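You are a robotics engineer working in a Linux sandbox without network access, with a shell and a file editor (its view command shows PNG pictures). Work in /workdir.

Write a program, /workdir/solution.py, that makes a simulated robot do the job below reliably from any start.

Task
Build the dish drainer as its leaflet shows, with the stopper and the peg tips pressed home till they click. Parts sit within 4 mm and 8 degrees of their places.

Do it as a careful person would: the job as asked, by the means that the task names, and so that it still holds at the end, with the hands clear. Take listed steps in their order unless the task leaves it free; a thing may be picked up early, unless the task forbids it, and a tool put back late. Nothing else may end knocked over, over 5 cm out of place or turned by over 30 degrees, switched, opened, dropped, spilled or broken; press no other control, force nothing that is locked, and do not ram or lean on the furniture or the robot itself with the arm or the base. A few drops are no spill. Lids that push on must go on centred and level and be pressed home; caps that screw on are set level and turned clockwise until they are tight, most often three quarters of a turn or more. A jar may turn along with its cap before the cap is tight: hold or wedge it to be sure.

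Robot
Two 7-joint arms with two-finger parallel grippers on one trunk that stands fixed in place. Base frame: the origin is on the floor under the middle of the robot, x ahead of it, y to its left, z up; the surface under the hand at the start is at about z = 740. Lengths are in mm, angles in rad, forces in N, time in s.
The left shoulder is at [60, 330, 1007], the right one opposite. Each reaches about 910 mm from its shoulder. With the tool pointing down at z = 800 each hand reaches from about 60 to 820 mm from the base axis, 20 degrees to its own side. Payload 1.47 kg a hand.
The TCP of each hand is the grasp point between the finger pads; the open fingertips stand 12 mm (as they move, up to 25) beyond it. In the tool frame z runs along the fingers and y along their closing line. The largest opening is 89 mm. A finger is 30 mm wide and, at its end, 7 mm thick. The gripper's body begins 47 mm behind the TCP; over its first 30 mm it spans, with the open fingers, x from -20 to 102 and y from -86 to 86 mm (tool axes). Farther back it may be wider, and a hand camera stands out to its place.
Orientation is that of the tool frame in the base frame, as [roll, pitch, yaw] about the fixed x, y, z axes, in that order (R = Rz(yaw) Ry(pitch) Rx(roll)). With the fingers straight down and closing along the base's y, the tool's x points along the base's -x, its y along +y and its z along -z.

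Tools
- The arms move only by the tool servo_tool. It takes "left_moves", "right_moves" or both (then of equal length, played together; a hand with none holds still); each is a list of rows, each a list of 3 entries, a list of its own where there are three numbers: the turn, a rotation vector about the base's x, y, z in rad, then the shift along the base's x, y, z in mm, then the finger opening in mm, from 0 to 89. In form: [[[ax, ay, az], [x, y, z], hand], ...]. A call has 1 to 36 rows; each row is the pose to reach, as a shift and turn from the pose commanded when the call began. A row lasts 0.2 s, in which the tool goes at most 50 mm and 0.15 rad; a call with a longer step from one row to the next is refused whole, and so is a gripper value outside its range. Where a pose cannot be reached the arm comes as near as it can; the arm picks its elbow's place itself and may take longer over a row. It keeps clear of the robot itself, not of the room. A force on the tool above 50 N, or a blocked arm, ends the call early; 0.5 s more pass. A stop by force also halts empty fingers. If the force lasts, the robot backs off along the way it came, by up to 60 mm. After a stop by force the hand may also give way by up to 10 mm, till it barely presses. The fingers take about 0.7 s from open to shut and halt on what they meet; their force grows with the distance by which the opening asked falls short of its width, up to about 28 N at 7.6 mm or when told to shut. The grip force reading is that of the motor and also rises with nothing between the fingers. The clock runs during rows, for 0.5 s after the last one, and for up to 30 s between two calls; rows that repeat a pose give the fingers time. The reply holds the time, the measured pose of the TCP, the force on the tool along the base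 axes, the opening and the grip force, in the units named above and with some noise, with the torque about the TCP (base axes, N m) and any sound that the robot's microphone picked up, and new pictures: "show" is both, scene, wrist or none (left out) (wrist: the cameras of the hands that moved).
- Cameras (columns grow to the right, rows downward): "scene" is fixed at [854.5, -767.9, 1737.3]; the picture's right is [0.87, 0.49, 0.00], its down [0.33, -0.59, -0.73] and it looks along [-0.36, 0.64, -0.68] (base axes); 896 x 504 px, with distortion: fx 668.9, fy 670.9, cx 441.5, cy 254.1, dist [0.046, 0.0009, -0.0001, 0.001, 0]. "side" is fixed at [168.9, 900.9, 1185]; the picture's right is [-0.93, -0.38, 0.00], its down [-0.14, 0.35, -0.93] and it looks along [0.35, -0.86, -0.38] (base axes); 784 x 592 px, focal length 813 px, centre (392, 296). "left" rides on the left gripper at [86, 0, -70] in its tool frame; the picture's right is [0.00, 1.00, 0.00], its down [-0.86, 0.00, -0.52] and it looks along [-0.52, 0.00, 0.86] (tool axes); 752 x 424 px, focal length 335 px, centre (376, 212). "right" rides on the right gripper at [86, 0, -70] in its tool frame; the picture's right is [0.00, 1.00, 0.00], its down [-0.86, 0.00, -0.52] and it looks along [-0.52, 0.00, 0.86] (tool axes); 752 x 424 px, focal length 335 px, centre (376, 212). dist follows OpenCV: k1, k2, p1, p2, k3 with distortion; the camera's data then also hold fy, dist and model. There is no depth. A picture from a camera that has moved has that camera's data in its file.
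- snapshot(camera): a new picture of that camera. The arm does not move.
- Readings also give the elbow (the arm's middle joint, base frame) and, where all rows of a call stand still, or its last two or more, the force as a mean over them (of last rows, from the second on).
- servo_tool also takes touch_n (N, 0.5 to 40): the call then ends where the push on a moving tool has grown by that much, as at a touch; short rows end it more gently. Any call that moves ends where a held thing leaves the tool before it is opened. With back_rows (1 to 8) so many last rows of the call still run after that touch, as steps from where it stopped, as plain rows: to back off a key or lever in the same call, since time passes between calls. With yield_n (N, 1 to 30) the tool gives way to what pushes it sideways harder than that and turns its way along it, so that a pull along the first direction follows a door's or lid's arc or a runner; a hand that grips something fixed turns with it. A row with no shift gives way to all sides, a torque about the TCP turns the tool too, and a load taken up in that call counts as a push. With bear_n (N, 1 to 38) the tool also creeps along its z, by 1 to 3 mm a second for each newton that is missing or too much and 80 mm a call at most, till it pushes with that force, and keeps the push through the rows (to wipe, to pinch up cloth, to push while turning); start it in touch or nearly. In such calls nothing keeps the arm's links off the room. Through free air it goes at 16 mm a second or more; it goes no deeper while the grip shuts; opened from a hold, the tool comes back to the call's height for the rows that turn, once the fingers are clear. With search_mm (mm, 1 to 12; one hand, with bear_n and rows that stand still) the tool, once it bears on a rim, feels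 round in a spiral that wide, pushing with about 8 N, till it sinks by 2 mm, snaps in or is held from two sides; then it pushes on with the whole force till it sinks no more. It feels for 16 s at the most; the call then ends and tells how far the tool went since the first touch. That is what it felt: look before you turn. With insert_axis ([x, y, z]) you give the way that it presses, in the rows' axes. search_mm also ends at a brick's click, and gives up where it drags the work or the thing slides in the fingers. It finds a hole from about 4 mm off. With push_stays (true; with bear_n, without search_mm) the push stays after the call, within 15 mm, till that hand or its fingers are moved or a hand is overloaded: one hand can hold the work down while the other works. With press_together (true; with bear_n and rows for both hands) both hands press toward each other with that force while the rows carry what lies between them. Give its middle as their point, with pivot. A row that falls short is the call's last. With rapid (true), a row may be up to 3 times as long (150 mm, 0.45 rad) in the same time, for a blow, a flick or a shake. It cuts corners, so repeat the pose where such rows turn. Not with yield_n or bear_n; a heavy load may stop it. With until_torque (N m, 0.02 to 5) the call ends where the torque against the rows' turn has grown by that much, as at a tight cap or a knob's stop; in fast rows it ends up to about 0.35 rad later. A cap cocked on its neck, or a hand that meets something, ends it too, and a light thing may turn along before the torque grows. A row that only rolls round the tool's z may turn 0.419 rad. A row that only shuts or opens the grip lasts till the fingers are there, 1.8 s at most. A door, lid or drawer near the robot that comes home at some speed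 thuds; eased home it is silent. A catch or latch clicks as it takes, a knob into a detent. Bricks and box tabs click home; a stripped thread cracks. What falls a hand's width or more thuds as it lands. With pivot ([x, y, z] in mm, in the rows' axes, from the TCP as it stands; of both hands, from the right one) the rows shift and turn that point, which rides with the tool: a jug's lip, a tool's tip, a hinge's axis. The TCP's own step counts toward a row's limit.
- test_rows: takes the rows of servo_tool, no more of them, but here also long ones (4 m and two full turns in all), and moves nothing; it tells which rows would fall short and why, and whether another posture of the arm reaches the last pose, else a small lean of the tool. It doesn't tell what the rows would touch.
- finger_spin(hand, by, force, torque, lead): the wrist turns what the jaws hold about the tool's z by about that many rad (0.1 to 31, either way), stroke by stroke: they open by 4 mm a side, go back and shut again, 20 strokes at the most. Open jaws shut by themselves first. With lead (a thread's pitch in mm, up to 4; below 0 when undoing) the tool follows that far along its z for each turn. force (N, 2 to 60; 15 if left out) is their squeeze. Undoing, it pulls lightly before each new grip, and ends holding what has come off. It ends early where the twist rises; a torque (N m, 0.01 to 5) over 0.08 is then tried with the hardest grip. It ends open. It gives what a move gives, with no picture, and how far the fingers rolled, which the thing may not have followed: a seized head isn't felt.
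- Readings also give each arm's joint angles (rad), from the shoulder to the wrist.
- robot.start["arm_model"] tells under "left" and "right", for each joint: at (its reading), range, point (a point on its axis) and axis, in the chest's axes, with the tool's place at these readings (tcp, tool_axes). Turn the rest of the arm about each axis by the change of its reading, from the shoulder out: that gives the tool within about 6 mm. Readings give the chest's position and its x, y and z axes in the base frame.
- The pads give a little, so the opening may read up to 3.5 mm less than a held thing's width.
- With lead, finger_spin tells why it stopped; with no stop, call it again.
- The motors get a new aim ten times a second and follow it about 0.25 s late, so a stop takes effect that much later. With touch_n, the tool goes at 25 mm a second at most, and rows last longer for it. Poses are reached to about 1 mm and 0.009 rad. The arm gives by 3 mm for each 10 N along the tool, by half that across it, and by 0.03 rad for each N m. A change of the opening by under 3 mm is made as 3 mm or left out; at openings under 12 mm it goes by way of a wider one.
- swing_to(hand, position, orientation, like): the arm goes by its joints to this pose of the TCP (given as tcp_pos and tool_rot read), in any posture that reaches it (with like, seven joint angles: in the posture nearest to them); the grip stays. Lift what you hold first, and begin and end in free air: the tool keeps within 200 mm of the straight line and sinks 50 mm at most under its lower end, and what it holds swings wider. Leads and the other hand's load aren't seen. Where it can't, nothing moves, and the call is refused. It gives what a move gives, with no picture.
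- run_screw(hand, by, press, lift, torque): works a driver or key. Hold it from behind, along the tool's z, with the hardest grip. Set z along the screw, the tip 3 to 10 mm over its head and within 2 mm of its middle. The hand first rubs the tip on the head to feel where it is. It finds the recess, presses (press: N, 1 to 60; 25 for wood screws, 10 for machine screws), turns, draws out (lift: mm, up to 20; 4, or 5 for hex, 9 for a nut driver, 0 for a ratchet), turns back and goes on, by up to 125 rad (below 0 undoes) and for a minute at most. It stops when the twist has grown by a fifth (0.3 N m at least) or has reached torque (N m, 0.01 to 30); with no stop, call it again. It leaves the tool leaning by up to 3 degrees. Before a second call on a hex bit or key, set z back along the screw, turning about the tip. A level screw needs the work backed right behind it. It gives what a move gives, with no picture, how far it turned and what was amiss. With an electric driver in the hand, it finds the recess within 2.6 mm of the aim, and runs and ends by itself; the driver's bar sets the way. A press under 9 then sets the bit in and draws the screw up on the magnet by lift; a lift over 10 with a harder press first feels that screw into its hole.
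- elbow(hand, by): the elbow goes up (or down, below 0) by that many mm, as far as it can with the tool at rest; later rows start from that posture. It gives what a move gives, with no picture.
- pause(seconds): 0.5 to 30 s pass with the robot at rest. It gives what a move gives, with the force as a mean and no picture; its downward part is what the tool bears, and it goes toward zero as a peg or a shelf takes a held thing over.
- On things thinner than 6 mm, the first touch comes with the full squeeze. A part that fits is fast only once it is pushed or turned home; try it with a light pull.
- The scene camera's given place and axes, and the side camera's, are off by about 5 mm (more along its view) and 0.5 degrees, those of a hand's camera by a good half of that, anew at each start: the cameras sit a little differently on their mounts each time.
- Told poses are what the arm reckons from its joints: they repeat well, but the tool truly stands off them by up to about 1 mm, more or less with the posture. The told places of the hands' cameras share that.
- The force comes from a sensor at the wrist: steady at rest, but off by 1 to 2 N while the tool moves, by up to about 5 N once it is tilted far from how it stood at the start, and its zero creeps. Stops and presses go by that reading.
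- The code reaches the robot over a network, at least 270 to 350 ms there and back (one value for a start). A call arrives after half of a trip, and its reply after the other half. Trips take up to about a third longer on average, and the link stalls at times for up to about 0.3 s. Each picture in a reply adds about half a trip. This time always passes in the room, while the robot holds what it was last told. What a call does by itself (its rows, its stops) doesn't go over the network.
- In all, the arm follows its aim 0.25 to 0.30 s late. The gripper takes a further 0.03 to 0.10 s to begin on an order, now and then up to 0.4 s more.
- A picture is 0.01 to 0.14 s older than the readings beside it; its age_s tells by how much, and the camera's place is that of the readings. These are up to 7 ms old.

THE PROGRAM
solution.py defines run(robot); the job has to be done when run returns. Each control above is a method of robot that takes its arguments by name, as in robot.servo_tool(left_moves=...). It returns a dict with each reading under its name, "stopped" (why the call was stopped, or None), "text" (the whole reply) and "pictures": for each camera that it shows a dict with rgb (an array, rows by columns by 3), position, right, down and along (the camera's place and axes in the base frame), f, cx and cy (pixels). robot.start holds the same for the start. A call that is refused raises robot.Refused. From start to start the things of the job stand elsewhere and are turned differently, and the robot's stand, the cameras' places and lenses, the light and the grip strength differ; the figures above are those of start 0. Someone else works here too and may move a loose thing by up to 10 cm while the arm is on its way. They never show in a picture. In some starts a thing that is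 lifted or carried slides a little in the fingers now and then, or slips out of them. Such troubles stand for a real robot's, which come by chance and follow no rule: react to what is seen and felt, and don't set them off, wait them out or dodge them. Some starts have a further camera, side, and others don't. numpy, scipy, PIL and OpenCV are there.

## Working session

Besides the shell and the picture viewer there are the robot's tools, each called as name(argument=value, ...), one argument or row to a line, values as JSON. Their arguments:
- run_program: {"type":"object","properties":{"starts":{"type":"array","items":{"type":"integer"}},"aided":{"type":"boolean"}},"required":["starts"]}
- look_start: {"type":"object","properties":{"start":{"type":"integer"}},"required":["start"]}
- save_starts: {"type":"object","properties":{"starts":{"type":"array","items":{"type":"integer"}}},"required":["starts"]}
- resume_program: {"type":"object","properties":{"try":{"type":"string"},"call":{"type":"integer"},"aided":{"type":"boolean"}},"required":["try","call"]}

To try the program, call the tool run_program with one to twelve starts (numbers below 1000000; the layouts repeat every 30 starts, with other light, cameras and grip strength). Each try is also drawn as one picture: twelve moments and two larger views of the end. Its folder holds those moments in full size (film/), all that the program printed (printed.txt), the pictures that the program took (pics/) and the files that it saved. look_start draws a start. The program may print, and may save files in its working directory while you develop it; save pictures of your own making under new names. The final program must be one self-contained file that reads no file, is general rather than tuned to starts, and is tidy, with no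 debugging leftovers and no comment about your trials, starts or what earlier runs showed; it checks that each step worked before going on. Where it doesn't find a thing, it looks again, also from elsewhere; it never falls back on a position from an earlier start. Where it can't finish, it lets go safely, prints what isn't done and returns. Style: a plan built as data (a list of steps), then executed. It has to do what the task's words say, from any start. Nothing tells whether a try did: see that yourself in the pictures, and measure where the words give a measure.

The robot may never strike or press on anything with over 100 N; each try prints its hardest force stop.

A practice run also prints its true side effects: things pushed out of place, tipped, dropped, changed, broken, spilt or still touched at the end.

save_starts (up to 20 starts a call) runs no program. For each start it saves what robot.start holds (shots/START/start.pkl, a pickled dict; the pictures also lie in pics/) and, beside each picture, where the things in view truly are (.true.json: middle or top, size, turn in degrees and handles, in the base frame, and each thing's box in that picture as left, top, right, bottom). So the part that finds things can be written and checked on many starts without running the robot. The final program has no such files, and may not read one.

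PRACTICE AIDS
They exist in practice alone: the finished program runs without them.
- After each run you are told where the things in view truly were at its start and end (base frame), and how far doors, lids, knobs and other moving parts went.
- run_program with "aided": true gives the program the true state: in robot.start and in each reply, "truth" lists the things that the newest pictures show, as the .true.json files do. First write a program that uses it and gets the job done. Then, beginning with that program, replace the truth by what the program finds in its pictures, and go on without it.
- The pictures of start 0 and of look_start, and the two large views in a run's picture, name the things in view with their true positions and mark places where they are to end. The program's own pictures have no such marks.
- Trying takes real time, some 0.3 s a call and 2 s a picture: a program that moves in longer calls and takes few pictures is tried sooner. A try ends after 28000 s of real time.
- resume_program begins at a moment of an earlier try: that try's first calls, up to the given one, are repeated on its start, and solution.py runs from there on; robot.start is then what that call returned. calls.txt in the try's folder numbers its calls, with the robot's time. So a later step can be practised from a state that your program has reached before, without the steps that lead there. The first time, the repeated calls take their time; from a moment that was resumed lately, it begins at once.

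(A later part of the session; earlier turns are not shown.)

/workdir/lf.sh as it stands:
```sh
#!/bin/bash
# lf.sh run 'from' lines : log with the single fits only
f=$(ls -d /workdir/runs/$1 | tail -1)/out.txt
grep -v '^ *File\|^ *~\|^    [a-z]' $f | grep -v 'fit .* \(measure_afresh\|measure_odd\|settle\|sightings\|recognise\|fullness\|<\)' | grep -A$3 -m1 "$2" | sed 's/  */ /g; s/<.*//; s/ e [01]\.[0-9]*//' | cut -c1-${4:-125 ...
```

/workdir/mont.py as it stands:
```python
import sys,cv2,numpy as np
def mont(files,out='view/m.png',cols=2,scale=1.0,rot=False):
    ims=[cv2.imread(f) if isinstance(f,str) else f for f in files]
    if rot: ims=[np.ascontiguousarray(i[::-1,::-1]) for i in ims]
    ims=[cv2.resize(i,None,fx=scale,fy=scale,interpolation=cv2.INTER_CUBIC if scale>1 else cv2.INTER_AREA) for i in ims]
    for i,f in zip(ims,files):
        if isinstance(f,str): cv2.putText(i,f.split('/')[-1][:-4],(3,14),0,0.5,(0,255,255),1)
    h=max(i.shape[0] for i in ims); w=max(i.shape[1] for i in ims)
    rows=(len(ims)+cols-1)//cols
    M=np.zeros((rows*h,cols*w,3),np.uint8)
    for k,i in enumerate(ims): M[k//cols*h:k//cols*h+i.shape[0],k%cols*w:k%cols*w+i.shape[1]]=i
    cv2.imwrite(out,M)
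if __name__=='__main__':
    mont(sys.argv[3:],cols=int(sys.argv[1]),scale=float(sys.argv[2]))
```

```bash
cd /workdir; cat debug_tail.py; cat t11.py; sed -n 1,369p src/20_parts.py
```

```text
# ---- debugging tail
import pickle, time, traceback, sys
np.set_printoptions(suppress=True, precision=2, linewidth=200)
def xyy(T): return np.r_[T[:3,3],np.degrees(yaw_of(T)),np.degrees(lean_of(T))].round(1)
LOG=[]; STATE={}
import builtins
LINES=[]
def print(*a,**k):
    LINES.append(' '.join(str(x) for x in a).replace('Setback:','TROUBLE').replace('dropped.','dropped'))
    if 'TROUBLE' in LINES[-1] and LINES[-1]!='  TROUBLE dropped' or 'LOST' in LINES[-1]:
        STATE['bad']=STATE.get('bad',0)+1
        if STATE['bad']>STATE.get('most',9): STATE['most']=999; raise RuntimeError('too many troubles')

class Logged:
    def __init__(self, robot): self.r=robot; self.start=robot.start; self.Refused=robot.Refused; self.n=0; self.resumed()
    def resumed(self):
        if self.start.get('t')==0.0: return
        s=dict(self.r.pause(seconds=0.5)); s['pictures']={c:self.r.snapshot(camera=c)['pictures'][c] for c in('left','right')}
        s.setdefault('arm_model',self.start.get('arm_model') or {'left':{'point':[[60,330,0]]},'right':{'point':[[60,-330,0]]}}); self.start=s; STATE['start']=s
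    def __getattr__(self, name):
        f=getattr(self.r,name)
        def call(**k):
            self.n+=1; STATE['n']=self.n
            try: r=f(**k)
            except self.Refused as e:
                LOG.append(('test_rows',k,{})); print('      #%d STOP REFUSED %s %s'%(self.n,name,e)); raise
            LOG.append((name,k,{a:({c:{x:y for x,y in p.items() if x!='rgb'} for c,p in b.items()} if a=='pictures' else b) for a,b in r.items()}))
            if r.get('truth'): STATE['truth']=r['truth']
            if r.get('stopped') and 'as much as was asked' not in r['stopped']: print('      #%d STOP: %s'%(self.n,r['stopped'][:160]))
            if name=='test_rows' and 'fall short' in r['text']: print('      #%d TEST %s'%(self.n,r['text'][:200]))
            for l in r['text'].split('\n'):
                if l.startswith(('sound','heard')) or 'click' in l or 'thud' in l: print('      #%d %s'%(self.n,l[:200]))
            return r
        return call
_fit=fit
def fit(kind,T,views,sigma,frame=None,hiding=(),mount_sigma=None):
    f=_fit(kind,T,views,sigma,frame,hiding,mount_sigma)
    if len(views)<4 or mount_sigma is not None:
        d=untwist(inverse(T)@f.T)
        who=[sys._getframe(k).f_code.co_name for k in (1,2,3)]; who='<'.join(w for w in who if w!='refresh')
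        print('    #%d fit %-9s %s d=%s %s sup %.2f e %.2f n %d %s'%(STATE['n'],kind.name,xyy(f.T),d[:3].round(1),np.degrees(d[3:]).round(1),f.support,f.ends,f.count,who))
        FITS.append((STATE['n'],kind.name,T,f.T,f.support,f.count,np.array(sigma),frame,[(b.T,b.half) for b in hiding],[(v.n,v.hand.name,v.tool,v.opening,v.hand.mount) for v in views],who))
    return f
FITS=[]; NOTES=[]
_vi=View.__init__
def _view_init(self,hand,picture):
    _vi(self,hand,picture); self.n=STATE['n']; self.opening=hand.opening; VIEWS.append((self.n,hand.name,hand.T,hand.opening,hand.mount))
View.__init__=_view_init
VIEWS=[]
_ji=Job.__init__
def _job_init(self,robot):
    _ji(self,robot); STATE['job']=self; STATE['mount0']=[h.mount for h in self.hands]
Job.__init__=_job_init
_sv=Job.survey
def _survey(self):
    try: _sv(self)
    finally:
        for t in self.room.things:
            if t.host is None: print('  found',t.kind.name,xyy(t.T))
        for h,m in zip(self.hands,STATE['mount0']): print('  mount',untwist(inverse(m)@h.mount)*(1,1,1,1e3,1e3,1e3))
        STATE['things']=[(t.kind.name,t.T) for t in self.room.things]; STATE['mounts']=[h.mount for h in self.hands]
Job.survey=_survey
_run=run
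def run(robot):
    t=time.process_time()
    try: _run(Logged(robot))
    except Exception as e: STATE['end']=repr(e); LINES.append(traceback.format_exc() if 'too many' not in repr(e) else '')
    finally:
        print('cpu',round(time.process_time()-t,1),'calls',STATE.get('n'))
        open('out.txt','w').write('\n'.join(LINES)+'\n'); builtins.print(STATE.get('end') or '',*LINES[-1:],'undone',[s.words[:9] for s in PLAN if s not in STATE['job'].placed][:4],sum('TROUBLE' in l for l in LINES),'troubles')
        pickle.dump(dict(notes=NOTES,log=LOG,fits=FITS,views=VIEWS,things=STATE.get('things'),mounts=STATE.get('mounts'),start={k:v for k,v in STATE.get('start',robot.start).items() if k!='pictures'}),open('log.pkl','wb'))
def already(done):
    sv=Job.survey
    def survey(self):
        sv(self)
        for step in done:
            T=self.tray.T@step.place
            self.room.things[:]=[t for t in self.room.things if not(t.kind is step.kind and norm(t.T[:2,3]-T[:2,3])<25)]
            t=Thing(step.kind,T,self.tray); self.room.things.append(t); self.placed[step]=t
    Job.survey=survey
from lib import *
import itertools
def cases(pats):
    for d in pats:
        for dd in sorted(glob.glob('runs/'+d)):
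            try: R=Run(dd)
            except Exception as e: continue
            for note in getattr(R,'notes',[]): yield R,note
if __name__=='__main__':
    ims=[]
    for R,(name,T,ns,known) in cases(sys.argv[1:]):
        v=R.view(ns[0]); im=draw(v.ignoring([]),[(KINDS[n],t) for n,t in known],scale=0.62); cv2.putText(im,'%s %s %d'%(R.d[5:],name,ns[0]),(3,14),0,0.5,(0,255,255),1); ims.append(im)
    mont(ims,cols=3)
# ---------------------------------------------------------------- the hand's shape

PAD_HALF = 15.0
FINGERS_DOWN = turn(x=math.pi)


def fingertip(opening):
    """How far the fingertips stand beyond the TCP; they swing on 55 mm links."""
    return math.sqrt(55 ** 2 - (opening / 2 - 9) ** 2) - 30


def tilt_of(tool):
    """By how many degrees the fingers are tilted from straight down; the camera side rises with the tilt."""
    return math.degrees(math.atan2(tool[2, 0], -tool[2, 2]))


def finger_boxes(opening):
    tip, side = fingertip(opening), opening / 2
    boxes = []
    for s in (-1, 1):
        boxes += [Box.between((-PAD_HALF, s * side, tip - 38), (PAD_HALF, s * (side + 7), tip)),
                  Box.between((-PAD_HALF, s * (side + 6), tip - 42), (PAD_HALF, s * (side + 13), tip - 7)),
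                  Box.between((-PAD_HALF, s * (side + 2), -50), (PAD_HALF, s * (side + 19), tip - 36))]
    return boxes


def body_boxes(opening):
    tip, side = fingertip(opening), opening / 2
    boxes = [Box.between((-24, -54, -100), (31, 54, -47)), Box.between((-40, -52, -165), (40, 52, -100)),
             Box.between((-58, -20, -124), (-30, 20, -84)), Box.between((35, -8, -126), (88, 8, -88)),
             Box.between((74, -15, -101), (111, 15, -63)), Box.between((-55, -55, -300), (55, 55, -165))]
    for s in (-1, 1):
        boxes += [Box.between((-9, s * side, -88), (9, s * (side + 32), tip - 46)),
                  Box.between((-9, s * side, -88), (9, s * (0.8 * side + 54), 1.8 * tip - 80))]
    return boxes


# ---------------------------------------------------------------- the things

@dataclass
class Edge:
    """An edge that a camera can see.

    style is "outline" (of convex pieces), "rim" (an anticlockwise loop on a face that looks
    towards facing), "line" (an open rim) or "wire". looks lists colours, each with +1 where
    the inside has more of it than the outside and -1 where it has less.
    """
    style: str
    pieces: list
    looks: tuple
    trust: float = 1.0
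    radius: float = 0.0
    sunk: bool = False
    facing: tuple = (0, 0, 1)


@dataclass
class Grasp:
    """The tool's pose on a part. A usual grasp comes and goes along the part's axis, any other along the fingers."""
    tool: np.ndarray
    width: float
    opening: float
    cost: float
    usual: bool = True

    def backed(self, by):
        return shift(z=by) @ self.tool if self.usual else self.tool @ shift(z=-by)


@dataclass
class Span:
    """Where a part can be pinched however it lies: along axis, or across it for a rod. The fingertips go depth past point.

    The edges of a plate can also be pinched somewhat askew. A depth below 0 is a shallow pinch, for want of room.
    """
    point: tuple
    axis: tuple
    width: float
    depth: float
    rod: bool = False
    edges: bool = False

    def frames(self, T):
        """Yields the ways to pinch a part at this pose: a frame with y along the closing line, the width and the depth."""
        for side in (1, -1):
            axis = side * T[:3, :3] @ self.axis
            closing = np.cross(UP, axis) if self.rod else axis
            if norm(closing[:2]) < (0.3 if self.rod else 0.5):
                continue
            closing = unit(closing)
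            faces = [np.cross(closing, axis)] if self.rod else [face for face in T[:3, :3].T if abs(face @ closing) < 0.5]
            top = max(faces + [-face for face in faces], key=lambda face: face[2])
            frame, roll = pose(apply(T, self.point), np.c_[np.cross(closing, top), closing, top]), math.asin(closing[2])
            for askew in (0, roll / 2, roll) if self.edges and abs(roll) > 4 * DEG else [0]:
                if abs(askew) < 28 * DEG:
                    yield frame @ turn(x=-askew), self.width * math.cos(askew), self.depth + self.width / 2 * abs(math.sin(askew))


@dataclass(eq=False)
class Kind:
    """A kind of thing; its frame stands in the middle of its foot.

    folds is its symmetry about z, 0 if round; a reversible thing is the same upside down.
    proof is the share of its edges that must be seen.
    """
    name: str
    edges: list
    solids: list
    folds: int
    grasps: list = field(default_factory=list)
    proof: float = 0.45
    reversible: bool = False
    spans: list = field(default_factory=list)

    def __post_init__(self):
        self.skin = np.vstack([box.T[:3, 3] for box in self.solids] + [box.skin(8) for box in self.solids])
        self.height = self.skin[:, 2].max()
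        self.middle = shift(z=self.height / 2)
        self.flip = self.middle @ turn(y=math.pi) @ inverse(self.middle)
        self.size = np.ptp(self.skin, axis=0).max()
        self.small = self.size < 30

    def turns(self):
        n = self.folds or 24
        return [turn(z=2 * math.pi * k / n) for k in range(n)]

    def bottom(self, T):
        return min(apply(T, piece)[:, 2].min() - edge.radius for edge in self.edges for piece in edge.pieces)

    def lift(self, grasp):
        """How far the hand draws back to clear the thing, or rises to draw it out of its rack."""
        ends = apply(grasp.tool, [(x, 0, fingertip(grasp.width)) for x in (-PAD_HALF, PAD_HALF)])
        return max(self.height - ends[:, 2].min() + 10, 34) if grasp.usual else 40

    def odd_grasps(self, T, tilts=(0, 15, -15, 30, -30, 45, -40, 60), depths=(0, 5), spares=(13, 7)):
        """Grasps from above of a thing at any pose, clear of the table and of the thing itself."""
        grasps = []
        ways = [(span, *way) for span in self.spans for way in span.frames(T)]
        for (span, frame, width, depth), deeper, spare in product(ways, depths, spares):
            cost = (1 + norm(span.point - self.middle[:3, 3]) / 40 + 3 * abs(frame[2, 1]) + (13 - spare) / 2
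                    + (depth - span.depth - deeper) / 3 + max(0, -span.depth))
            for grasp in pinches(-depth - deeper, width, spare, tilts if span.depth > 0 else [0], cost=cost):
                tool = frame @ grasp.tool
                sunk = TABLE_Z + 0.3 - lowest(finger_boxes(width) + finger_boxes(grasp.opening), tool)
                tool = shift(z=max(sunk, 0)) @ tool
                own = apply(inverse(tool) @ T, self.skin)
                shut = width * (1.42 if span.rod else 1) + 3
                if (sunk < 1.5 and -50 < tilt_of(tool) < 75 and lowest(body_boxes(grasp.opening), tool) > TABLE_Z + 4
                        and all(box.distance(own).min() > 0 for box in finger_boxes(shut) + body_boxes(shut))):
                    grasps.append(Grasp(inverse(T) @ tool, grasp.width, grasp.opening, grasp.cost + slant(tilt_of(tool)) / 3, usual=False))
        return grasps

    def laid_flat(self, T):
        """The nearest pose in which the thing stands or lies square on a level floor."""
        up = T[2, :3]
        axes = np.eye(3) if self.folds else np.array([UP, unit(up * (1, 1, 0))])
        axis = axes[np.abs(axes @ up).argmax()]
        swing = Rotation.align_vectors([up], [axis * np.sign(axis @ up)])[0]
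        return T @ self.middle @ pose(rotation=swing.as_matrix()) @ inverse(self.middle)

    def rests(self):
        """Poses on the floor in many attitudes, the lowest first."""
        rests = []
        for lean in np.linspace(0, math.pi / 2, 5) if self.reversible else np.linspace(0, math.pi, 9):
            ways = max(1, 2 * round(4 * math.sin(lean))) if self.folds else 1
            for k in range(ways):
                T = turn(y=lean) @ turn(z=k * math.pi / ways)
                rests.append(shift(z=-self.bottom(T)) @ T)
        return sorted(rests, key=lambda T: (T @ self.middle)[2, 3])


BRIGHT, DARK = (("light", 1),), (("light", -1),)
TEAL, RED, WOOD = (("teal", 1),), (("red", 1),), (("wood", 1),)
PALE = (("light", 1), ("wood", -1), ("light", -0.5))


def block(half_x, half_y, low, high, corner=0.0):
    return np.vstack([oblong(half_x, half_y, z, corner) for z in (low, high)])


def post(half_x, half_y, low, high, x=0.0, y=0.0):
    return Box.between((x - half_x, y - half_y, low), (x + half_x, y + half_y, high))


def walls(half_x, half_y, thick, high):
    return ([post(thick / 2, half_y, 0, high, x=s * (half_x - thick / 2)) for s in (-1, 1)]
            + [post(half_x, thick / 2, 0, high, y=s * (half_y - thick / 2)) for s in (-1, 1)])


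def slant(tilt):
    """The cost of a tilt of the tool."""
    return tilt / 20 if tilt > 0 else -tilt / 10


def pinches(floor, width, spare, tilts, x=0.0, heading=0.0, cost=0.0):
    """Grasps about the upright line at x, with the fingers' lowest corner at height floor."""
    grasps = []
    for tilt in tilts:
        side = math.copysign(1, tilt)
        corner = (x - side * (PAD_HALF - 13 * min(abs(tilt) / 45, 1)), 0, floor)
        tool = (turn(z=heading) @ shift(*corner) @ turn(y=-tilt * DEG) @ FINGERS_DOWN
                @ shift(side * PAD_HALF, 0, -fingertip(width)))
        grasps.append(Grasp(tool, width, width + spare, cost + slant(tilt)))
    return grasps


def hoop_wire(on_arch, on_leg=1):
    """Points along the middle of a hoop's wire."""
    a, leg = np.linspace(0, math.pi, on_arch), np.linspace((50, 0, 3), (50, 0, 55.3), on_leg, endpoint=False)
    return np.vstack([leg, np.c_[50 * np.cos(a), 0 * a, 55.3 + 42.3 * np.sin(a)], leg[::-1] * (-1, 1, 1)])


def wire_boxes(points, radius):
    return [Box(shift(*(a + b) / 2) @ turn(y=-math.atan2(b[2] - a[2], b[0] - a[0])),
                (norm(b - a) / 2 + 1, radius, radius + 0.5)) for a, b in zip(points, points[1:])]


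def printed(points):
    """Points of the leaflet, given across it and up its slope."""
    return np.array([(u, v * math.cos(60 * DEG), v * math.sin(60 * DEG)) for u, v in points])


FLOOR = 4.8
RAIL_X, RAIL_Y, PIN_X = -67.5, 50.0, 96.0
HOLES = [(k - 2.5) * 29.0 for k in range(6)]
SOCKETS = [(74.5, y) for y in (72.0, 0.0, -72.0)]
DRAIN, SEAT = (140.6, -62.0), (140.5, 42.0)
PINS = [(RAIL_X + x, y) for x in (-PIN_X, PIN_X) for y in (-RAIL_Y, RAIL_Y)]
TILTS = (0, 10, 20, 30, 40, 50, -12, -25)

TRAY = Kind(
    "tray",
    [Edge("outline", [block(180, 110.3, 0, 20.5, 8)], DARK, trust=0.3)]
    + [Edge("outline", [lathe([(4.1, 5), (4.1, 16), (3.3, 18)], *p)], BRIGHT) for p in PINS]
    + [Edge("rim", [circle(6.25, 25.6, *p)], DARK) for p in SOCKETS]
    + [Edge("rim", [circle(10.65, 26.7, *p)], BRIGHT, trust=0.5) for p in SOCKETS]
    + [Edge("rim", [circle(8.95, 10.2, *DRAIN)], DARK), Edge("rim", [circle(13.1, 10.2, *DRAIN)], BRIGHT, trust=0.5),
       Edge("rim", [oblong(32, 57.8, 13.5, 0, *SEAT)], BRIGHT, trust=0.3)],
    walls(180, 110, 5, 21) + [post(180, 110, 0, FLOOR), post(13, 13, 0, 10, *DRAIN)] + [wall.moved(shift(*SEAT)) for wall in walls(32, 58, 3.4, 13)]
    + [post(4, 4, 0, 19, *p) for p in PINS] + [post(10.5, 10.5, 0, 27, *p) for p in SOCKETS],
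    folds=1)

STOPPER = Kind(
    "stopper",
    [Edge("outline", [lathe([(8, 0), (8.7, 5.5)]), lathe([(13, 5.5), (13, 8.6)]), lathe([(7, 8.6), (7, 22), (5.6, 23.4)])], RED)],
    [post(13, 13, 0, 8.6), post(7, 7, 0, 23.4)],
    folds=0, grasps=pinches(10.5, 14, 14, TILTS),
    spans=[Span((0, 0, z), UP, 14, 4, rod=True) for z in (15, 20)] + [Span((0, 0, 7), UP, 26, 7, rod=True)])

RAIL = Kind(
    "rail",
    [Edge("outline", [block(105, 10, 0, 20)], WOOD, trust=0.4)]
    + [Edge("rim", [circle(4.3 if abs(x) == PIN_X else 3.5, 10 + 10 * s, x)[::s]], DARK, facing=(0, 0, s))
       for x in (-PIN_X, *HOLES, PIN_X) for s in (1, -1)],
    [post(105, 10, 0, 20)],
    folds=2, reversible=True, grasps=sum((pinches(4, 20, 14, (0, 15, 30, -15), x=x, cost=abs(x) / 15) for x in (0, -30, 30)), []),
    spans=[Span((x, 0, 10), axis, 20, 6) for x in (-75, -50, 0, 50, 75) for axis in (SIDEWAYS, UP)]
    + [Span((x, 0, 10), axis, 20, -7) for x in (-30, 0, 30) for axis in (SIDEWAYS, UP)])

HOOP = Kind(
    "hoop",
    [Edge("wire", [hoop_wire(25)], PALE, radius=3.05)]
    + [Edge("line", [s * circle(1.9, 0, 50)[np.arange(-4, 5)]], PALE, facing=(s, 0, 0)) for s in (-1, 1)],
    wire_boxes(hoop_wire(7), 3),
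    folds=2, grasps=pinches(69, 6, 8, (0, 15, 30), x=36), proof=0.4,
    spans=[Span((x, 0, z), axis, 6, 2.2, rod=axis is UP) for x in (-50, 50) for z in (16, 38) for axis in (UP, AHEAD)]
    + [Span((0, 0, 97), AHEAD, 6, 2.2, rod=True)])

HOLDER = Kind(
    "holder",
    [Edge("outline", [np.vstack([block(54, 28, 0, 99.8, 4), oblong(53.4, 27.4, 100.4, 3.4)])], PALE, trust=0.5),
     Edge("rim", [oblong(51.5, 25.3, 100, 2.7)], DARK)]
    + [Edge("rim", [circle(1.75, 2 + 2 * s, x + dx, y, n=12)[::s]], DARK, sunk=s > 0, facing=(0, 0, s))
       for x in (-35.3, 0, 35.3) for dx in (-5, 5) for y in (-11.3, 0, 11.3) for s in (1, -1)],
    walls(54, 28, 2.7, 100),
    folds=2, grasps=pinches(70, 56, 18, TILTS)
    + pinches(78, 2.7, 14, (0, 20, 30, 40, 50), heading=math.pi / 2, cost=3.0), proof=0.4,
    spans=[Span((x, 0, z), SIDEWAYS, 56, 8) for x in (-38, 38) for z in (18, 50, 82)]
    + [Span((x, y, 92), AHEAD, 2.7, 5) for x in (-52.65, 52.65) for y in (-8, 8)])
for wall_pinch in HOLDER.grasps[len(TILTS):]:
    wall_pinch.tool = shift(x=52.65) @ wall_pinch.tool

DIVIDER = Kind(
    "divider",
    [Edge("outline", [block(24, 1.5, 0, 112)], TEAL)],
    [post(24, 1.5, 0, 112)],
    folds=2, reversible=True, grasps=pinches(90, 3, 13, (0, 15, -12)) + pinches(99, 48, 12, (0, 10, 20, 30, 40), heading=math.pi / 2, cost=2.0),
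    spans=[Span((0, 0, z), AHEAD, 48, 1.1, edges=True) for z in (16, 36, 56, 76, 96)]
    + [Span((x, 0, z), SIDEWAYS, 3, 4) for x in (-14, 14) for z in (16, 96)])

PEG = Kind(
    "peg",
    [Edge("outline", [lathe([(5, 0), (6, 1), (6, 102)]), lathe([(4.5, 102), (4.5, 114), (3.6, 115)])],
          (("wood", 1), ("light", 1), ("light", -0.5)))],
    [post(6, 6, 0, 115)],
    folds=0, grasps=pinches(70, 12, 14, TILTS), proof=0.4, spans=[Span((0, 0, z), UP, 12, 5, rod=True) for z in (0, 14, 35, 60, 85, 105)])

TIP = Kind(
    "tip",
    [Edge("outline", [lathe([(9, 0), (9, 15.3), (7.8, 18.5), (5.3, 20.2), (1, 21)])], TEAL),
     Edge("rim", [circle(4.6, 0)[::-1]], DARK, facing=-UP)],
    [post(9, 9, 0, 21)],
    folds=0, grasps=pinches(3, 18, 14, TILTS) + pinches(9.5, 18, 14, TILTS, cost=6.0),
    spans=[Span((0, 0, z), UP, 18, 7, rod=True) for z in (8, 13)])

RACK_HOLES = [36 * (k - 2.5) for k in range(6)]
HOOP_RACK = Kind(
    "hoop rack",
    [Edge("outline", [block(105, 10, 0, 20) + (0, y, 0) for y in (-50, 50)] + [block(105, 45, 0, 4)], WOOD, trust=0.4)]
    + [Edge("rim", [oblong(105, 10, 20, y=y)], WOOD + BRIGHT, trust=0.4) for y in (-50, 50)]
    + [Edge("rim", [circle(3.5, 20, x, y, n=12)], DARK) for x in RACK_HOLES for y in (-50, 50)],
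    [post(105, 10, 0, 20, y=-50), post(105, 10, 0, 20, y=50), post(105, 60, 0, 5)],
    folds=2)

BLOCK_HOLES, BLOCK_SLOTS = (-90, -45, 0), (44, 89)
PEG_BLOCK = Kind(
    "peg block",
    [Edge("outline", [block(113, 35, 0, 25)], WOOD), Edge("rim", [oblong(113, 35, 25)], WOOD + BRIGHT, trust=0.5)]
    + [Edge("rim", [circle(6.3, 25, x)], DARK, trust=0.5) for x in BLOCK_HOLES],
    [post(113, 35, 0, 25)],
    folds=2)

LEAFLET_FACE = (0, -math.sin(60 * DEG), math.cos(60 * DEG))
LEAFLET = Kind(
    "leaflet",
    [Edge("rim", [printed(p)], DARK, facing=LEAFLET_FACE)
     for p in ([(45, 17.5), (157, 17.5), (157, 86), (45, 86)], [(-197.5, 222), (-129.5, 196), (-106.5, 225), (-171.5, 248)])]
    + [Edge("line", [printed([(-165.5, 52), (-68.5, 18), (-35.5, 55)])], DARK, facing=LEAFLET_FACE)]
    + [Edge("line", [printed([(u, 131), (u + 70, 107), (u + 90, 135)])], DARK, facing=LEAFLET_FACE)
       for u in (-196.5, -95.5, 5.5, 106)],
    [Box(turn(x=60 * DEG) @ shift(0, 150, -4), (212, 158, 6)), post(150, 75, 0, 110, y=140), post(212, 100, 0, 4, y=100)],
    folds=1, proof=0.4)

RACKED = {
    HOOP_RACK: [(HOOP, upright(x, 0, 4, math.pi / 2)) for x in RACK_HOLES],
    PEG_BLOCK: [(PEG, upright(x, 0, 4)) for x in BLOCK_HOLES] + [(DIVIDER, upright(x, 0, 4, math.pi / 2)) for x in BLOCK_SLOTS],
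}


class Thing:
    """A thing in the room. It moves along with its host: a rack, the tray, another part or a hand."""

    def __init__(self, kind, T, host=None):
        self.kind, self.host, self.pushes = kind, host, 0
        self.T = T

    @property
    def T(self):
        return self.host.T @ self.local if self.host else self.local

    @T.setter
    def T(self, T):
        self.local = twist(untwist(inverse(self.host.T) @ T if self.host else T))

    def attach(self, host):
        T, self.host = self.T, host
        self.T = T

    def stands(self):
        return lean_of(self.T) < (15 if self.kind.small else 5) * DEG

    def middle(self):
        return (self.T @ self.kind.middle)[:3, 3]

    def boxes(self):
        T = self.T
        return [b.moved(T) for b in self.kind.solids]
```

```bash
cd /workdir; ./lf.sh '039*33' '^stopper' 62 150
```

```text
stopper in the drain
 pick right usual [ 4.7 0. 39.5 0. 155. ] 3.3 15 
 #80 fit stopper [ 322.4 -262.1 740.2 15. 0. ] d=[0.1 0. 0. ] [-0. -0. -0.] sup 0.94 n 52 confirm
 #83 fit stopper [ 322.4 -262.1 740.2 15. 0. ] d=[ 0. 0.1 -0. ] [-0. -0. 0.] sup 0.02 n 73 confirm
 TROUBLE the stopper is not where it was.
 tray [501.3 13.8 740. -90.1 0.1] 0.81 2055
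 tier 8 [ 391.6 -194.5 752.9 0. 2.8] 0.96 100
 inspected [ 391.5 -194.7 753.5 0. 3.2] 0.92 111 flat 0.92
 FOUND stopper [ 391.7 -194.5 753.7 0. 0. ] None
stopper in the drain
 pick right usual [ 0. 0. 35.5 0. 180. ] 1.6 60 
 #153 fit stopper [ 391.9 -194.1 742. 60. 0. ] d=[ 0.5 0.1 -0. ] [-0. 0. 0.] sup 0.88 n 46 confirm
 #156 fit stopper [ 392.2 -193.5 741.9 60. 0. ] d=[ 0.7 -0. -0.1] [-0. -0. -0.] sup 0.83 n 71 confirm
 gripped 13.5 [-0.2 -0.1 -0.2]
 #163 fit tray [500.9 15. 740.3 -89.9 0.1] d=[-1.2 -0.4 0.4] [-0. -0. 0.2] sup 0.84 n 400 follow_tray
 #163 fit stopper [ 423.4 -126.9 773.9 0. 0.3] d=[ 0. 0. -0.3] [0. 0. 0.] sup 0.85 n 24 measure
 #165 fit tray [500.9 14.9 740.5 -90. 0.1] d=[ 0. -0.1 0.2] [-0. -0. -0.1] sup 0.83 n 336 follow_tray
 #165 fit stopper [ 439.4 -126. 753.3 -0.1 0.3] d=[ 0.3 -0. -0.1] [-0. -0.1 -0. ] sup 0.85 n 26 measure
 probe False -0.1 [ 0.5 -0.5 -0.6] [-0.2 1.2]
 afresh 0 [-0. -0. 0.4 0. -0. 0. ] 0.93 0.95
 #175 fit tray [501. 15. 740.5 -89.9 0.1] d=[-0. 0.1 0. ] [-0. -0. 0.1] sup 0.85 n 397 follow_tray
 #175 fit stopper [ 422.9 -125.1 775.4 -0. 0.3] d=[-0. 0. -0.1] [0. 0. 0.] sup 0.86 n 26 measure
 #177 fit tray [501.2 15.8 740.4 -89.9 0.1] d=[-0.8 0.2 -0.1] [-0. 0. -0.] sup 0.84 n 338 follow_tray
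 #177 fit stopper [ 439.5 -125.1 753.7 0. 0.3] d=[0.2 0. 0.1] [ 0. -0.1 0. ] sup 0.85 n 26 measure
 probe False -0.1 [ 0.4 -0.5 -0.3] [0.7 0.1]
 searched -2.5 [ 3.5 -8.8 10.9] [ 1.8 -10.2]
 touch at 2.4 [-0.4 -1.3 1.5] [ 1.7 -10.1]
 #182 heard: snap
 pressed to -1.7 [-9. -7.3 29.1] snap
 #186 fit stopper [ 439.1 -124.1 746.5 -89.9 0.1] d=[-0.7 -0.2 0.8] [ 0. -0.1 -0. ] sup 0.02 n 58 let_go
 rests [0. 0. 0.] [0. 0. 0.] 0.02
rail 1 on its pins
 pick left usual [ 0. 0. 29. 0. 180.] 3.1 -96 
 #193 fit rail [ 300. -113.9 740. -96.4 0. ] d=[ 0.2 -0.7 -0.1] [ 0. -0. -0.2] sup 0.94 n 286 confirm
 #196 fit rail [ 300. -113.8 740. -96.4 0. ] d=[-0.1 -0. 0.1] [-0. 0. -0.] sup 0.86 n 265 confirm
 gripped 20.0 [-0.5 -0.8 0.6]
 #203 fit tray [497.8 13.3 740.4 -89.5 0.1] d=[ 2.5 -3.4 -0. ] [ 0. -0. 0.5] sup 0.62 n 38 follow_tray
 #203 fit rail [550.8 83.7 784.7 -90.3 0.2] d=[-0.1 -0.2 0.6] [-0. -0.1 -0. ] sup 0.87 n 236 measure
 #205 fit tray [497.3 13.8 740.5 -89.4 0.1] d=[ 2. -3.9 0. ] [0. 0. 0.5] sup 0.72 n 30 follow_tray
 #205 fit rail [551.4 83.2 762.5 -89.7 0.1] d=[-0.2 -0.2 0.6] [-0. -0.1 -0. ] sup 0.88 n 236 measure
 probe False 2.0 [ 0. -0.6 0.3] [-0.3 0.3]
 #214 fit tray [492.7 12.4 739.9 -91. 0.1] d=[ 3.4 -8.5 -0.5] [ 0. 0. -1.] sup 0.91 n 350 view_from_aside
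 afresh 1 [-0.1 0.2 -0.7 -0. -0. 0.1] 0.55 0.41
 #223 fit tray [497.7 13.5 740.4 -89.5 0.1] d=[ 2.4 -3.5 -0. ] [ 0. -0. 0.5] sup 0.61 n 38 follow_tray
 #223 fit rail [551.3 83.5 784.7 -90.2 0.1] d=[ 0. -0. 0.] [-0. -0. -0.] sup 0.87 n 235 measure
 #225 fit tray [497.7 13.5 740.4 -89.5 0.1] d=[ 2.3 -3.5 -0. ] [ 0. -0. 0.5] sup 0.74 n 30 follow_tray
 #225 fit rail [551.1 83.1 762. -90.4 0.1] d=[-0.1 0. -0. ] [-0. -0. -0.] sup 0.88 n 236 measure
 probe False 2.3 [-0.2 0.1 1.1] [-0. 0.2]
 probe False 1.6 [-0.2 -0.6 0.4] [-0.1 0.3]
 probe False 2.0 [-0.5 -0.3 1. ] [-0. -0.4]
 probe False 1.7 [ 0.1 -0.4 1.7] [-1.2 0.3]
 probe False -0.1 [ 0.2 -0.7 1.1] [ 1.9 -0.3]
 probe False 1.4 [ 0. -0.3 1. ] [-0.2 -0.5]
 probe False 2.3 [ 0.1 -0.3 0.5] [-0. 1.]
 probe False 1.4 [-0.2 -0.4 0.8] [-1. 0.8]
 probe False 1.5 [ 0.3 -0.4 0.8] [-2.1 -0.6]
 probe False 0.1 [ 0.2 -0.1 0.6] [2.1 0.7]
 probe False 0.1 [ 0. -1. 1.3] [ 1.4 -0.6]
 probe False 1.5 [-0.1 -0.2 0.8] [-0.8 -1.2]
 probe False 1.5 [ 0.2 -0.6 0.1] [ 0. -1.1]
 probe False 2.4 [ 0.2 -0.8 0.4] [0.3 1.8]
 probe False 1.7 [ 0.2 -0.3 0.5] [-0.3 0.7]
 #276 fit tray [493. 12.5 740.4 -91.1 0.1] d=[ 3.3 -8.2 -0. ] [ 0. 0. -1.1] sup 0.90 n 349 view_from_aside
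```

```bash
cd /workdir; ./lf.sh '039*55' '^hoop 6' 45 150; ./lf.sh '039*59' '^peg 3' 30 150
```

```text
hoop 6 in the rails
 pick left usual [ 33.4 0. 96.7 0. 165. ] 5.9 82 
 #260 fit hoop rack [675.9 349. 740.3 -7.7 0. ] d=[-0.1 -0.2 -0.1] [ 0. -0. -0.1] sup 0.85 n 665 confirm
 #260 fit hoop [765. 337. 744.3 82.3 0.1] d=[-0. 0.1 0. ] [0.1 0. 0. ] sup 0.89 n 115 confirm
 #263 fit hoop rack [675.9 348.7 740.5 -7.8 0. ] d=[ 0. -0.3 0.2] [ 0. 0. -0.1] sup 0.86 n 719 confirm
 #263 fit hoop [765.8 336.4 744.4 83. 0.1] d=[-0.1 -0.9 -0. ] [-0.2 -0. 0.8] sup 0.86 n 170 confirm
 gripped 6.0 [ 0.3 0.8 -0.2]
 #270 fit tray [652.4 65.3 740. -89.8 0. ] d=[-0.2 0.3 -0. ] [ 0. 0. -0.] sup 0.87 n 503 follow_tray
 #270 fit rail [702.3 133.2 745.2 -89.9 0.3] d=[-0. -0.2 0.1] [0.1 0.1 0. ] sup 0.92 n 220 measure
 #270 fit rail [602.3 132.6 745.1 -89.8 0.4] d=[-0. -0.1 0.1] [0. 0.1 0. ] sup 0.92 n 64 measure
 #270 fit hoop [652.2 63.7 789.9 -0.1 0.5] d=[-0.4 2.8 0.2] [ 0.1 0.2 -0. ] sup 0.32 n 125 measure
 #276 fit tray [651.8 64.6 740. -89.9 0. ] d=[ 0.7 -0.6 0. ] [ 0. -0. -0.1] sup 0.85 n 226 view_from_aside
 afresh 1 [ 0.2 0. 0.6 0. -0.2 -0. ] 0.83 0.84
 #285 fit tray [652.3 65.2 739.8 -89.8 0. ] d=[ 0.1 -0.1 -0.1] [0. 0. 0.] sup 0.87 n 502 follow_tray
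 #285 fit rail [702.1 132.9 745. -89.8 0.2] d=[ 0.2 -0.1 -0.1] [ 0. -0.1 0. ] sup 0.91 n 218 measure
 #285 fit rail [602.1 132.4 744.9 -89.8 0.4] d=[ 0. -0.1 -0. ] [-0. -0. -0.] sup 0.88 n 63 measure
 #285 fit hoop [654.8 63.2 788.7 0.2 0.9] d=[ 2.7 2.9 -0.7] [ 0.1 -1. 0. ] sup 0.34 n 127 measure
 #291 fit tray [651.7 64.5 739.9 -90. 0. ] d=[ 0.7 -0.6 0. ] [ 0. -0. -0.1] sup 0.87 n 213 view_from_aside
 afresh 1 [ 0. 0.1 0.7 0.1 -0.5 -0.1] 0.82 0.86
 #300 fit tray [652.3 65.4 739.7 -89.9 0. ] d=[-0.2 -0. -0.1] [ 0. 0. -0.1] sup 0.88 n 502 follow_tray
 #300 fit rail [702.2 133.1 744.9 -89.9 0.1] d=[-0.1 0. 0. ] [ 0. -0. 0.] sup 0.92 n 217 measure
 #300 fit rail [602.2 132.7 744.8 -89.9 0.4] d=[-0. 0.1 -0. ] [-0. -0. -0.] sup 0.92 n 62 measure
 #300 fit hoop [652.2 60.6 789.4 0.2 0.4] d=[ 0.1 0. -0. ] [ 0. -0.1 0. ] sup 0.80 n 56 measure
 #302 fit tray [652.3 65. 739.6 -90. 0. ] d=[ 0.4 0. -0.1] [ 0. 0. -0.] sup 0.87 n 524 follow_tray
 #302 fit rail [702.2 132.9 744.9 -89.9 0.1] d=[-0.2 0. 0.1] [0. 0. 0.] sup 0.93 n 214 measure
 #302 fit rail [602.2 132.4 744.8 -89.9 0.4] d=[-0. -0.1 0.1] [-0. 0.1 0. ] sup 0.95 n 93 measure
 #302 fit hoop [652.4 63.4 767. 0.2 0.3] d=[ 0.6 3. -0.1] [ 0.1 -0.2 -0. ] sup 0.31 n 118 measure
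 #308 fit tray [652.5 64. 739.7 -90.1 0. ] d=[1. 0.2 0.1] [ 0. -0. -0.1] sup 0.85 n 220 view_from_aside
 afresh 1 [-0.2 0.1 0.9 0.1 -0.3 -0.1] 0.82 0.85
 #317 fit tray [652.3 65.2 739.7 -89.9 0. ] d=[-0.2 0. 0.1] [-0. 0. 0.] sup 0.88 n 502 follow_tray
 #317 fit rail [702.2 133.2 745. -89.9 0.1] d=[-0. -0. 0.] [ 0. -0. -0.] sup 0.93 n 218 measure
 #317 fit rail [602.2 132.6 744.9 -89.9 0.5] d=[-0.1 -0. 0.1] [-0. 0. -0.] sup 0.91 n 63 measure
 #317 fit hoop [653.4 60.8 789.2 0.2 0.4] d=[ 0.9 0. -0.3] [ 0. -0.4 0. ] sup 0.82 n 67 measure
 #319 fit tray [652.3 64.8 739.7 -89.9 0. ] d=[ 0.4 -0.1 -0. ] [-0. 0. 0.] sup 0.86 n 519 follow_tray
 #319 fit rail [702.2 132.8 745.1 -89.9 0.2] d=[0. 0.1 0. ] [-0. 0.1 -0. ] sup 0.95 n 216 measure
 #319 fit rail [602. 132.3 745. -89.9 0.5] d=[-0. -0. 0.] [-0. 0. -0.] sup 0.93 n 91 measure
 #319 fit hoop [651.4 59.5 768.1 0.2 0.6] d=[0.1 0. 0. ] [ 0. -0. 0.] sup 0.79 n 60 measure
 probe True -4.3 [ 0.4 0.3 -0.4] [ 0.3 -0. ]
 touch at 0.5 [0.2 0.2 0.3] [ 0.1 -0.2]
 #325 fit hoop [652.2 60.6 745.1 -0.4 2.1] d=[-0.1 0.6 0.4] [ 1.9 -0. -0.5] sup 0.88 n 160 let_go
 rests [-0.1 0.8 0.6] [ 2.1 0.2 -0.4] 0.88
cutlery holder in its seat
 pick right usual [ -1.1 0. 93.9 0. 170. ] 0.6 19 
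 #332 fit holder [ 683.6 -185.4 739.5 18.8 0. ] d=[-0.2 -0.2 -0.1] [-0. -0. 0.1] sup 0.70 n 564 confirm
 #335 fit holder [ 683.5 -185.6 740. 18.9 0. ] d=[-0.2 -0.1 0.5] [ 0. -0. 0.2] sup 0.63 n 451 confirm
 gripped 56.0 [-0.3 0.2 -0.2]
peg 3 in its socket
 pick right usual [ 0. 0. 94.9 0. 180. ] 0.0 14 
 #424 fit peg block [ 644.6 -254.8 739.4 -0.5 0. ] d=[-0.1 -0. -0. ] [0. 0. 0.1] sup 0.92 n 337 confirm
 #424 fit peg [ 644.6 -254.6 743.4 14.5 0.1] d=[ 0. 0.2 -0. ] [-0. 0.1 -0. ] sup 0.76 n 67 confirm
 #427 fit peg block [ 644.6 -254.7 739.3 -0.5 0. ] d=[ 0. 0.1 -0.1] [ 0. 0. -0.] sup 0.90 n 244 confirm
 #427 fit peg [ 644.7 -254.5 743.1 14.5 0.4] d=[ 0.1 -0. -0.2] [ 0.1 0.2 -0. ] sup 0.88 n 134 confirm
 gripped 11.9 [0. 0.3 0.7]
 #435 fit tray [552.5 115.2 740.1 -89.8 0.1] d=[0.3 0.2 0.1] [-0. 0. 0.] sup 0.67 n 363 follow_tray
 #435 fit peg [481.4 42. 794.7 44.9 1.2] d=[1.4 0.2 2.3] [-0. -1.2 -0. ] sup 0.72 n 85 measure
 #440 fit tray [552.1 114.9 740.4 -89.9 0.1] d=[ 0.3 -0.4 0.3] [ 0. -0. -0.] sup 0.75 n 387 view_from_aside
 afresh 1 [ 1.4 -0.1 -1. 0.1 -0.4 0. ] 0.83 0.66
 #448 fit tray [552.6 114.8 740.2 -89.8 0.1] d=[0.4 0.1 0.1] [-0. 0. 0.] sup 0.66 n 348 follow_tray
 #448 fit peg [480.5 39.7 791.6 45.4 0.6] d=[-0.4 0.1 -1.3] [ 0. 0.7 -0. ] sup 0.88 n 83 measure
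 #453 fit tray [552.2 113.9 740.5 -90. 0.1] d=[ 0.9 -0.5 0.3] [ 0. -0. -0.1] sup 0.76 n 407 view_from_aside
 afresh 1 [ 3.9 -0.1 2.8 0.1 -2.9 -0. ] 0.78 0.75
 #461 fit tray [552.4 115.4 740.2 -89.8 0.1] d=[-0.5 -0.2 0. ] [-0. 0. 0.1] sup 0.65 n 371 follow_tray
 #461 fit peg [480.1 40.3 793.2 45. 0.2] d=[ 0.1 0.1 -0.1] [ 0. -0. -0.] sup 0.79 n 78 measure
 #463 fit tray [552. 115.6 740.2 -89.7 0.1] d=[-0.2 -0.4 -0. ] [-0. 0. 0.1] sup 0.63 n 310 follow_tray
 #463 fit peg [481. 40.5 770.6 45.4 0.3] d=[ 0.2 0.1 -0. ] [ 0. -0.1 0. ] sup 0.81 n 78 measure
 probe True -5.0 [ 0.2 -0.2 0.9] [-0.6 0.1]
 touch at -1.8 [0.2 0.6 1.6] [-1. 0.8]
 #469 fit peg [480.5 40.7 744.8 -89.7 0.1] d=[ 0. 0.1 -0.1] [-0.2 -0.1 -0. ] sup 0.95 n 63 let_go
 rests [ 0. 0.1 -0.1] [-0.2 -0.1 -0. ] 0.95
tip 1 on its peg
 pick left usual [ 2.1 0. 30.6 0. 168. ] 2.1 -30 
 #476 fit tip [326.6 200.8 740. -30. 0. ] d=[ 0.4 -0.7 -0.1] [0. 0. 0.] sup 0.96 n 47 confirm
 #479 fit tip [326.5 200.7 739.8 -30. 0. ] d=[-0. -0.1 -0.2] [ 0. 0. -0.] sup 0.89 n 66 confirm
 gripped 14.9 [0.6 1.6 0.1]
 #485 fit tray [552.1 114.7 740.2 -89.9 0.1] d=[ 0.9 0.1 -0. ] [ 0. 0. -0.2] sup 0.76 n 491 follow_tray
 #485 fit peg [624. 40.4 744.8 -89.9 0.2] d=[ 0.1 -0.1 -0.1] [0.1 0.3 0. ] sup 0.83 n 72 measure
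 #485 fit tip [624.1 57.6 884.9 -89.4 0.3] d=[-0.4 -0.1 0.2] [-0. 0.1 0. ] sup 0.62 n 27 measure
```

```bash
cd /workdir; cat lib.py; grep -h 'fit hoop .* measure<' runs/038*/out.txt runs/039*/out.txt | awk '{for(i=1;i<=NF;i++) if($i=="sup" && $(i+1)<0.6) print}' | sed 's/  */ /g' | cut -c1-140
```

```text
import glob,time,pickle,sys
for f in sorted(glob.glob('/workdir/src/[0-8]*.py')): exec(compile(open(f).read(),f,'exec'))
from mont import mont
np.set_printoptions(suppress=True,precision=2,linewidth=170)
def xyy(T): return np.r_[T[:3,3],np.degrees(yaw_of(T)),np.degrees(lean_of(T))].round(1)
def draw(view,items,centre=None,scale=1,size=None,gamma=1,hiding=()):
    w,h=size or (int(752*scale),int(424*scale)); u,v=view.project(np.array(centre,float))[0] if centre is not None else (376,212)
    M=np.array([[scale,0,w/2-scale*(u-.5)],[0,scale,h/2-scale*(v-.5)]])
    im=cv2.warpAffine(np.clip(view.rgb[...,::-1],0,255).astype(np.uint8),M,(w,h),flags=cv2.INTER_CUBIC); im=(255*(im/255.)**gamma).astype(np.uint8)
    for kind,T in items:
        for looks,X,n,t in view.samples(kind,T,list(hiding)):
            for p in (view.project(X)[0]-(u,v))*scale+(w/2,h/2): cv2.circle(im,(int(p[0]*16),int(p[1]*16)),12,(0,255,0) if kind.name not in('tip','divider') else (255,0,255),-1,cv2.LINE_AA,4)
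    return im
class Hh:
    def boxes(s): return []
class Run:
    def __init__(s,d):
        if not d.startswith('runs'): d=sorted(glob.glob('/workdir/runs/'+d))[-1]
        s.d=d; s.__dict__.update(pickle.load(open(d+'/log.pkl','rb')))
        s.hands={n:Hh() for n in('left','right')}
        for k,(n,h) in enumerate(s.hands.items()): h.name=n; h.other=Hh(); h.mount=s.mounts[k] if s.mounts else None
        s.by={v[0]:v for v in s.views}
        files=sorted((f for f in glob.glob(d+'/pics/*.png') if '/000_' not in f and ('left' in f or 'right' in f)),key=lambda f:int(f.split('/')[-1].split('_')[0]))[-len(s.views):]; s.files={v[0]:f for v,f in zip(s.views,files)}
    def view(s,n):
        _,name,T,op,m=s.by[n]; h=s.hands[name]; h.T=T; h.opening=op
        p=dict(next(l[2]['pictures'][name] for l in s.log[n-1::-1] if name in l[2].get('pictures',{}))); p['rgb']=cv2.imread(s.files[n])[...,::-1]
        o='left' if name=='right' else 'right'; r=next(l[2] for l in s.log[n-1::-1] if o+'_tcp_pos' in l[2])
        g=Hand.__new__(Hand); g.name=o; g.side=1; g.heard=''; g.read(r); h.other=g
        v=View(h,p); v.n=n; return v
    def survey_views(s): return [s.view(v[0]) for v in s.views[:16]]
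KINDS={k.name:k for k in (TRAY,STOPPER,RAIL,HOOP,HOLDER,DIVIDER,PEG,TIP,HOOP_RACK,PEG_BLOCK,LEAFLET)}
 #256 fit hoop [450.7 139.1 789.5 0.1 0.6] d=[-0.7 -0. 0.4] [0. 0.3 0.1] sup 0.58 e 0.34 n 136 measure<line_up<put
 #293 fit hoop [450.7 110.8 789. 0.1 0.2] d=[0.1 0.3 0.1] [ 0.1 -0. 0.1] sup 0.59 e 0.88 n 140 measure<line_up<put
 #295 fit hoop [451. 110.7 766.9 0. 0.3] d=[ 0.3 0.3 -0. ] [ 0.1 -0.1 0. ] sup 0.57 e 0.93 n 140 measure<line_up<put
 #325 fit hoop [506.2 68.2 788.3 0.2 1.8] d=[ 5.1 -0. -2. ] [-0. -2.1 -0. ] sup 0.46 e 0.80 n 122 measure<line_up<put
 #341 fit hoop [502. 67.9 768.2 0.1 0.2] d=[ 0.7 0. -0.2] [-0. -0.3 -0. ] sup 0.58 e 0.95 n 124 measure<line_up<put
 #168 fit hoop [449.8 255.2 768.8 -0.4 0.9] d=[-0.9 0.2 0.5] [ 0. 0.4 -0.1] sup 0.59 e 0.61 n 136 measure<line_up<put
 #234 fit hoop [452.3 168.1 767.5 -0.1 0.1] d=[ 0.7 0.1 -0.2] [ 0. -0.2 -0.1] sup 0.59 e 0.95 n 140 measure<line_up<put
 #270 fit hoop [652.2 63.7 789.9 -0.1 0.5] d=[-0.4 2.8 0.2] [ 0.1 0.2 -0. ] sup 0.32 e 0.52 n 125 measure<line_up<put
 #285 fit hoop [654.8 63.2 788.7 0.2 0.9] d=[ 2.7 2.9 -0.7] [ 0.1 -1. 0. ] sup 0.34 e 0.66 n 127 measure<line_up<put
 #302 fit hoop [652.4 63.4 767. 0.2 0.3] d=[ 0.6 3. -0.1] [ 0.1 -0.2 -0. ] sup 0.31 e 0.20 n 118 measure<line_up<put
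```

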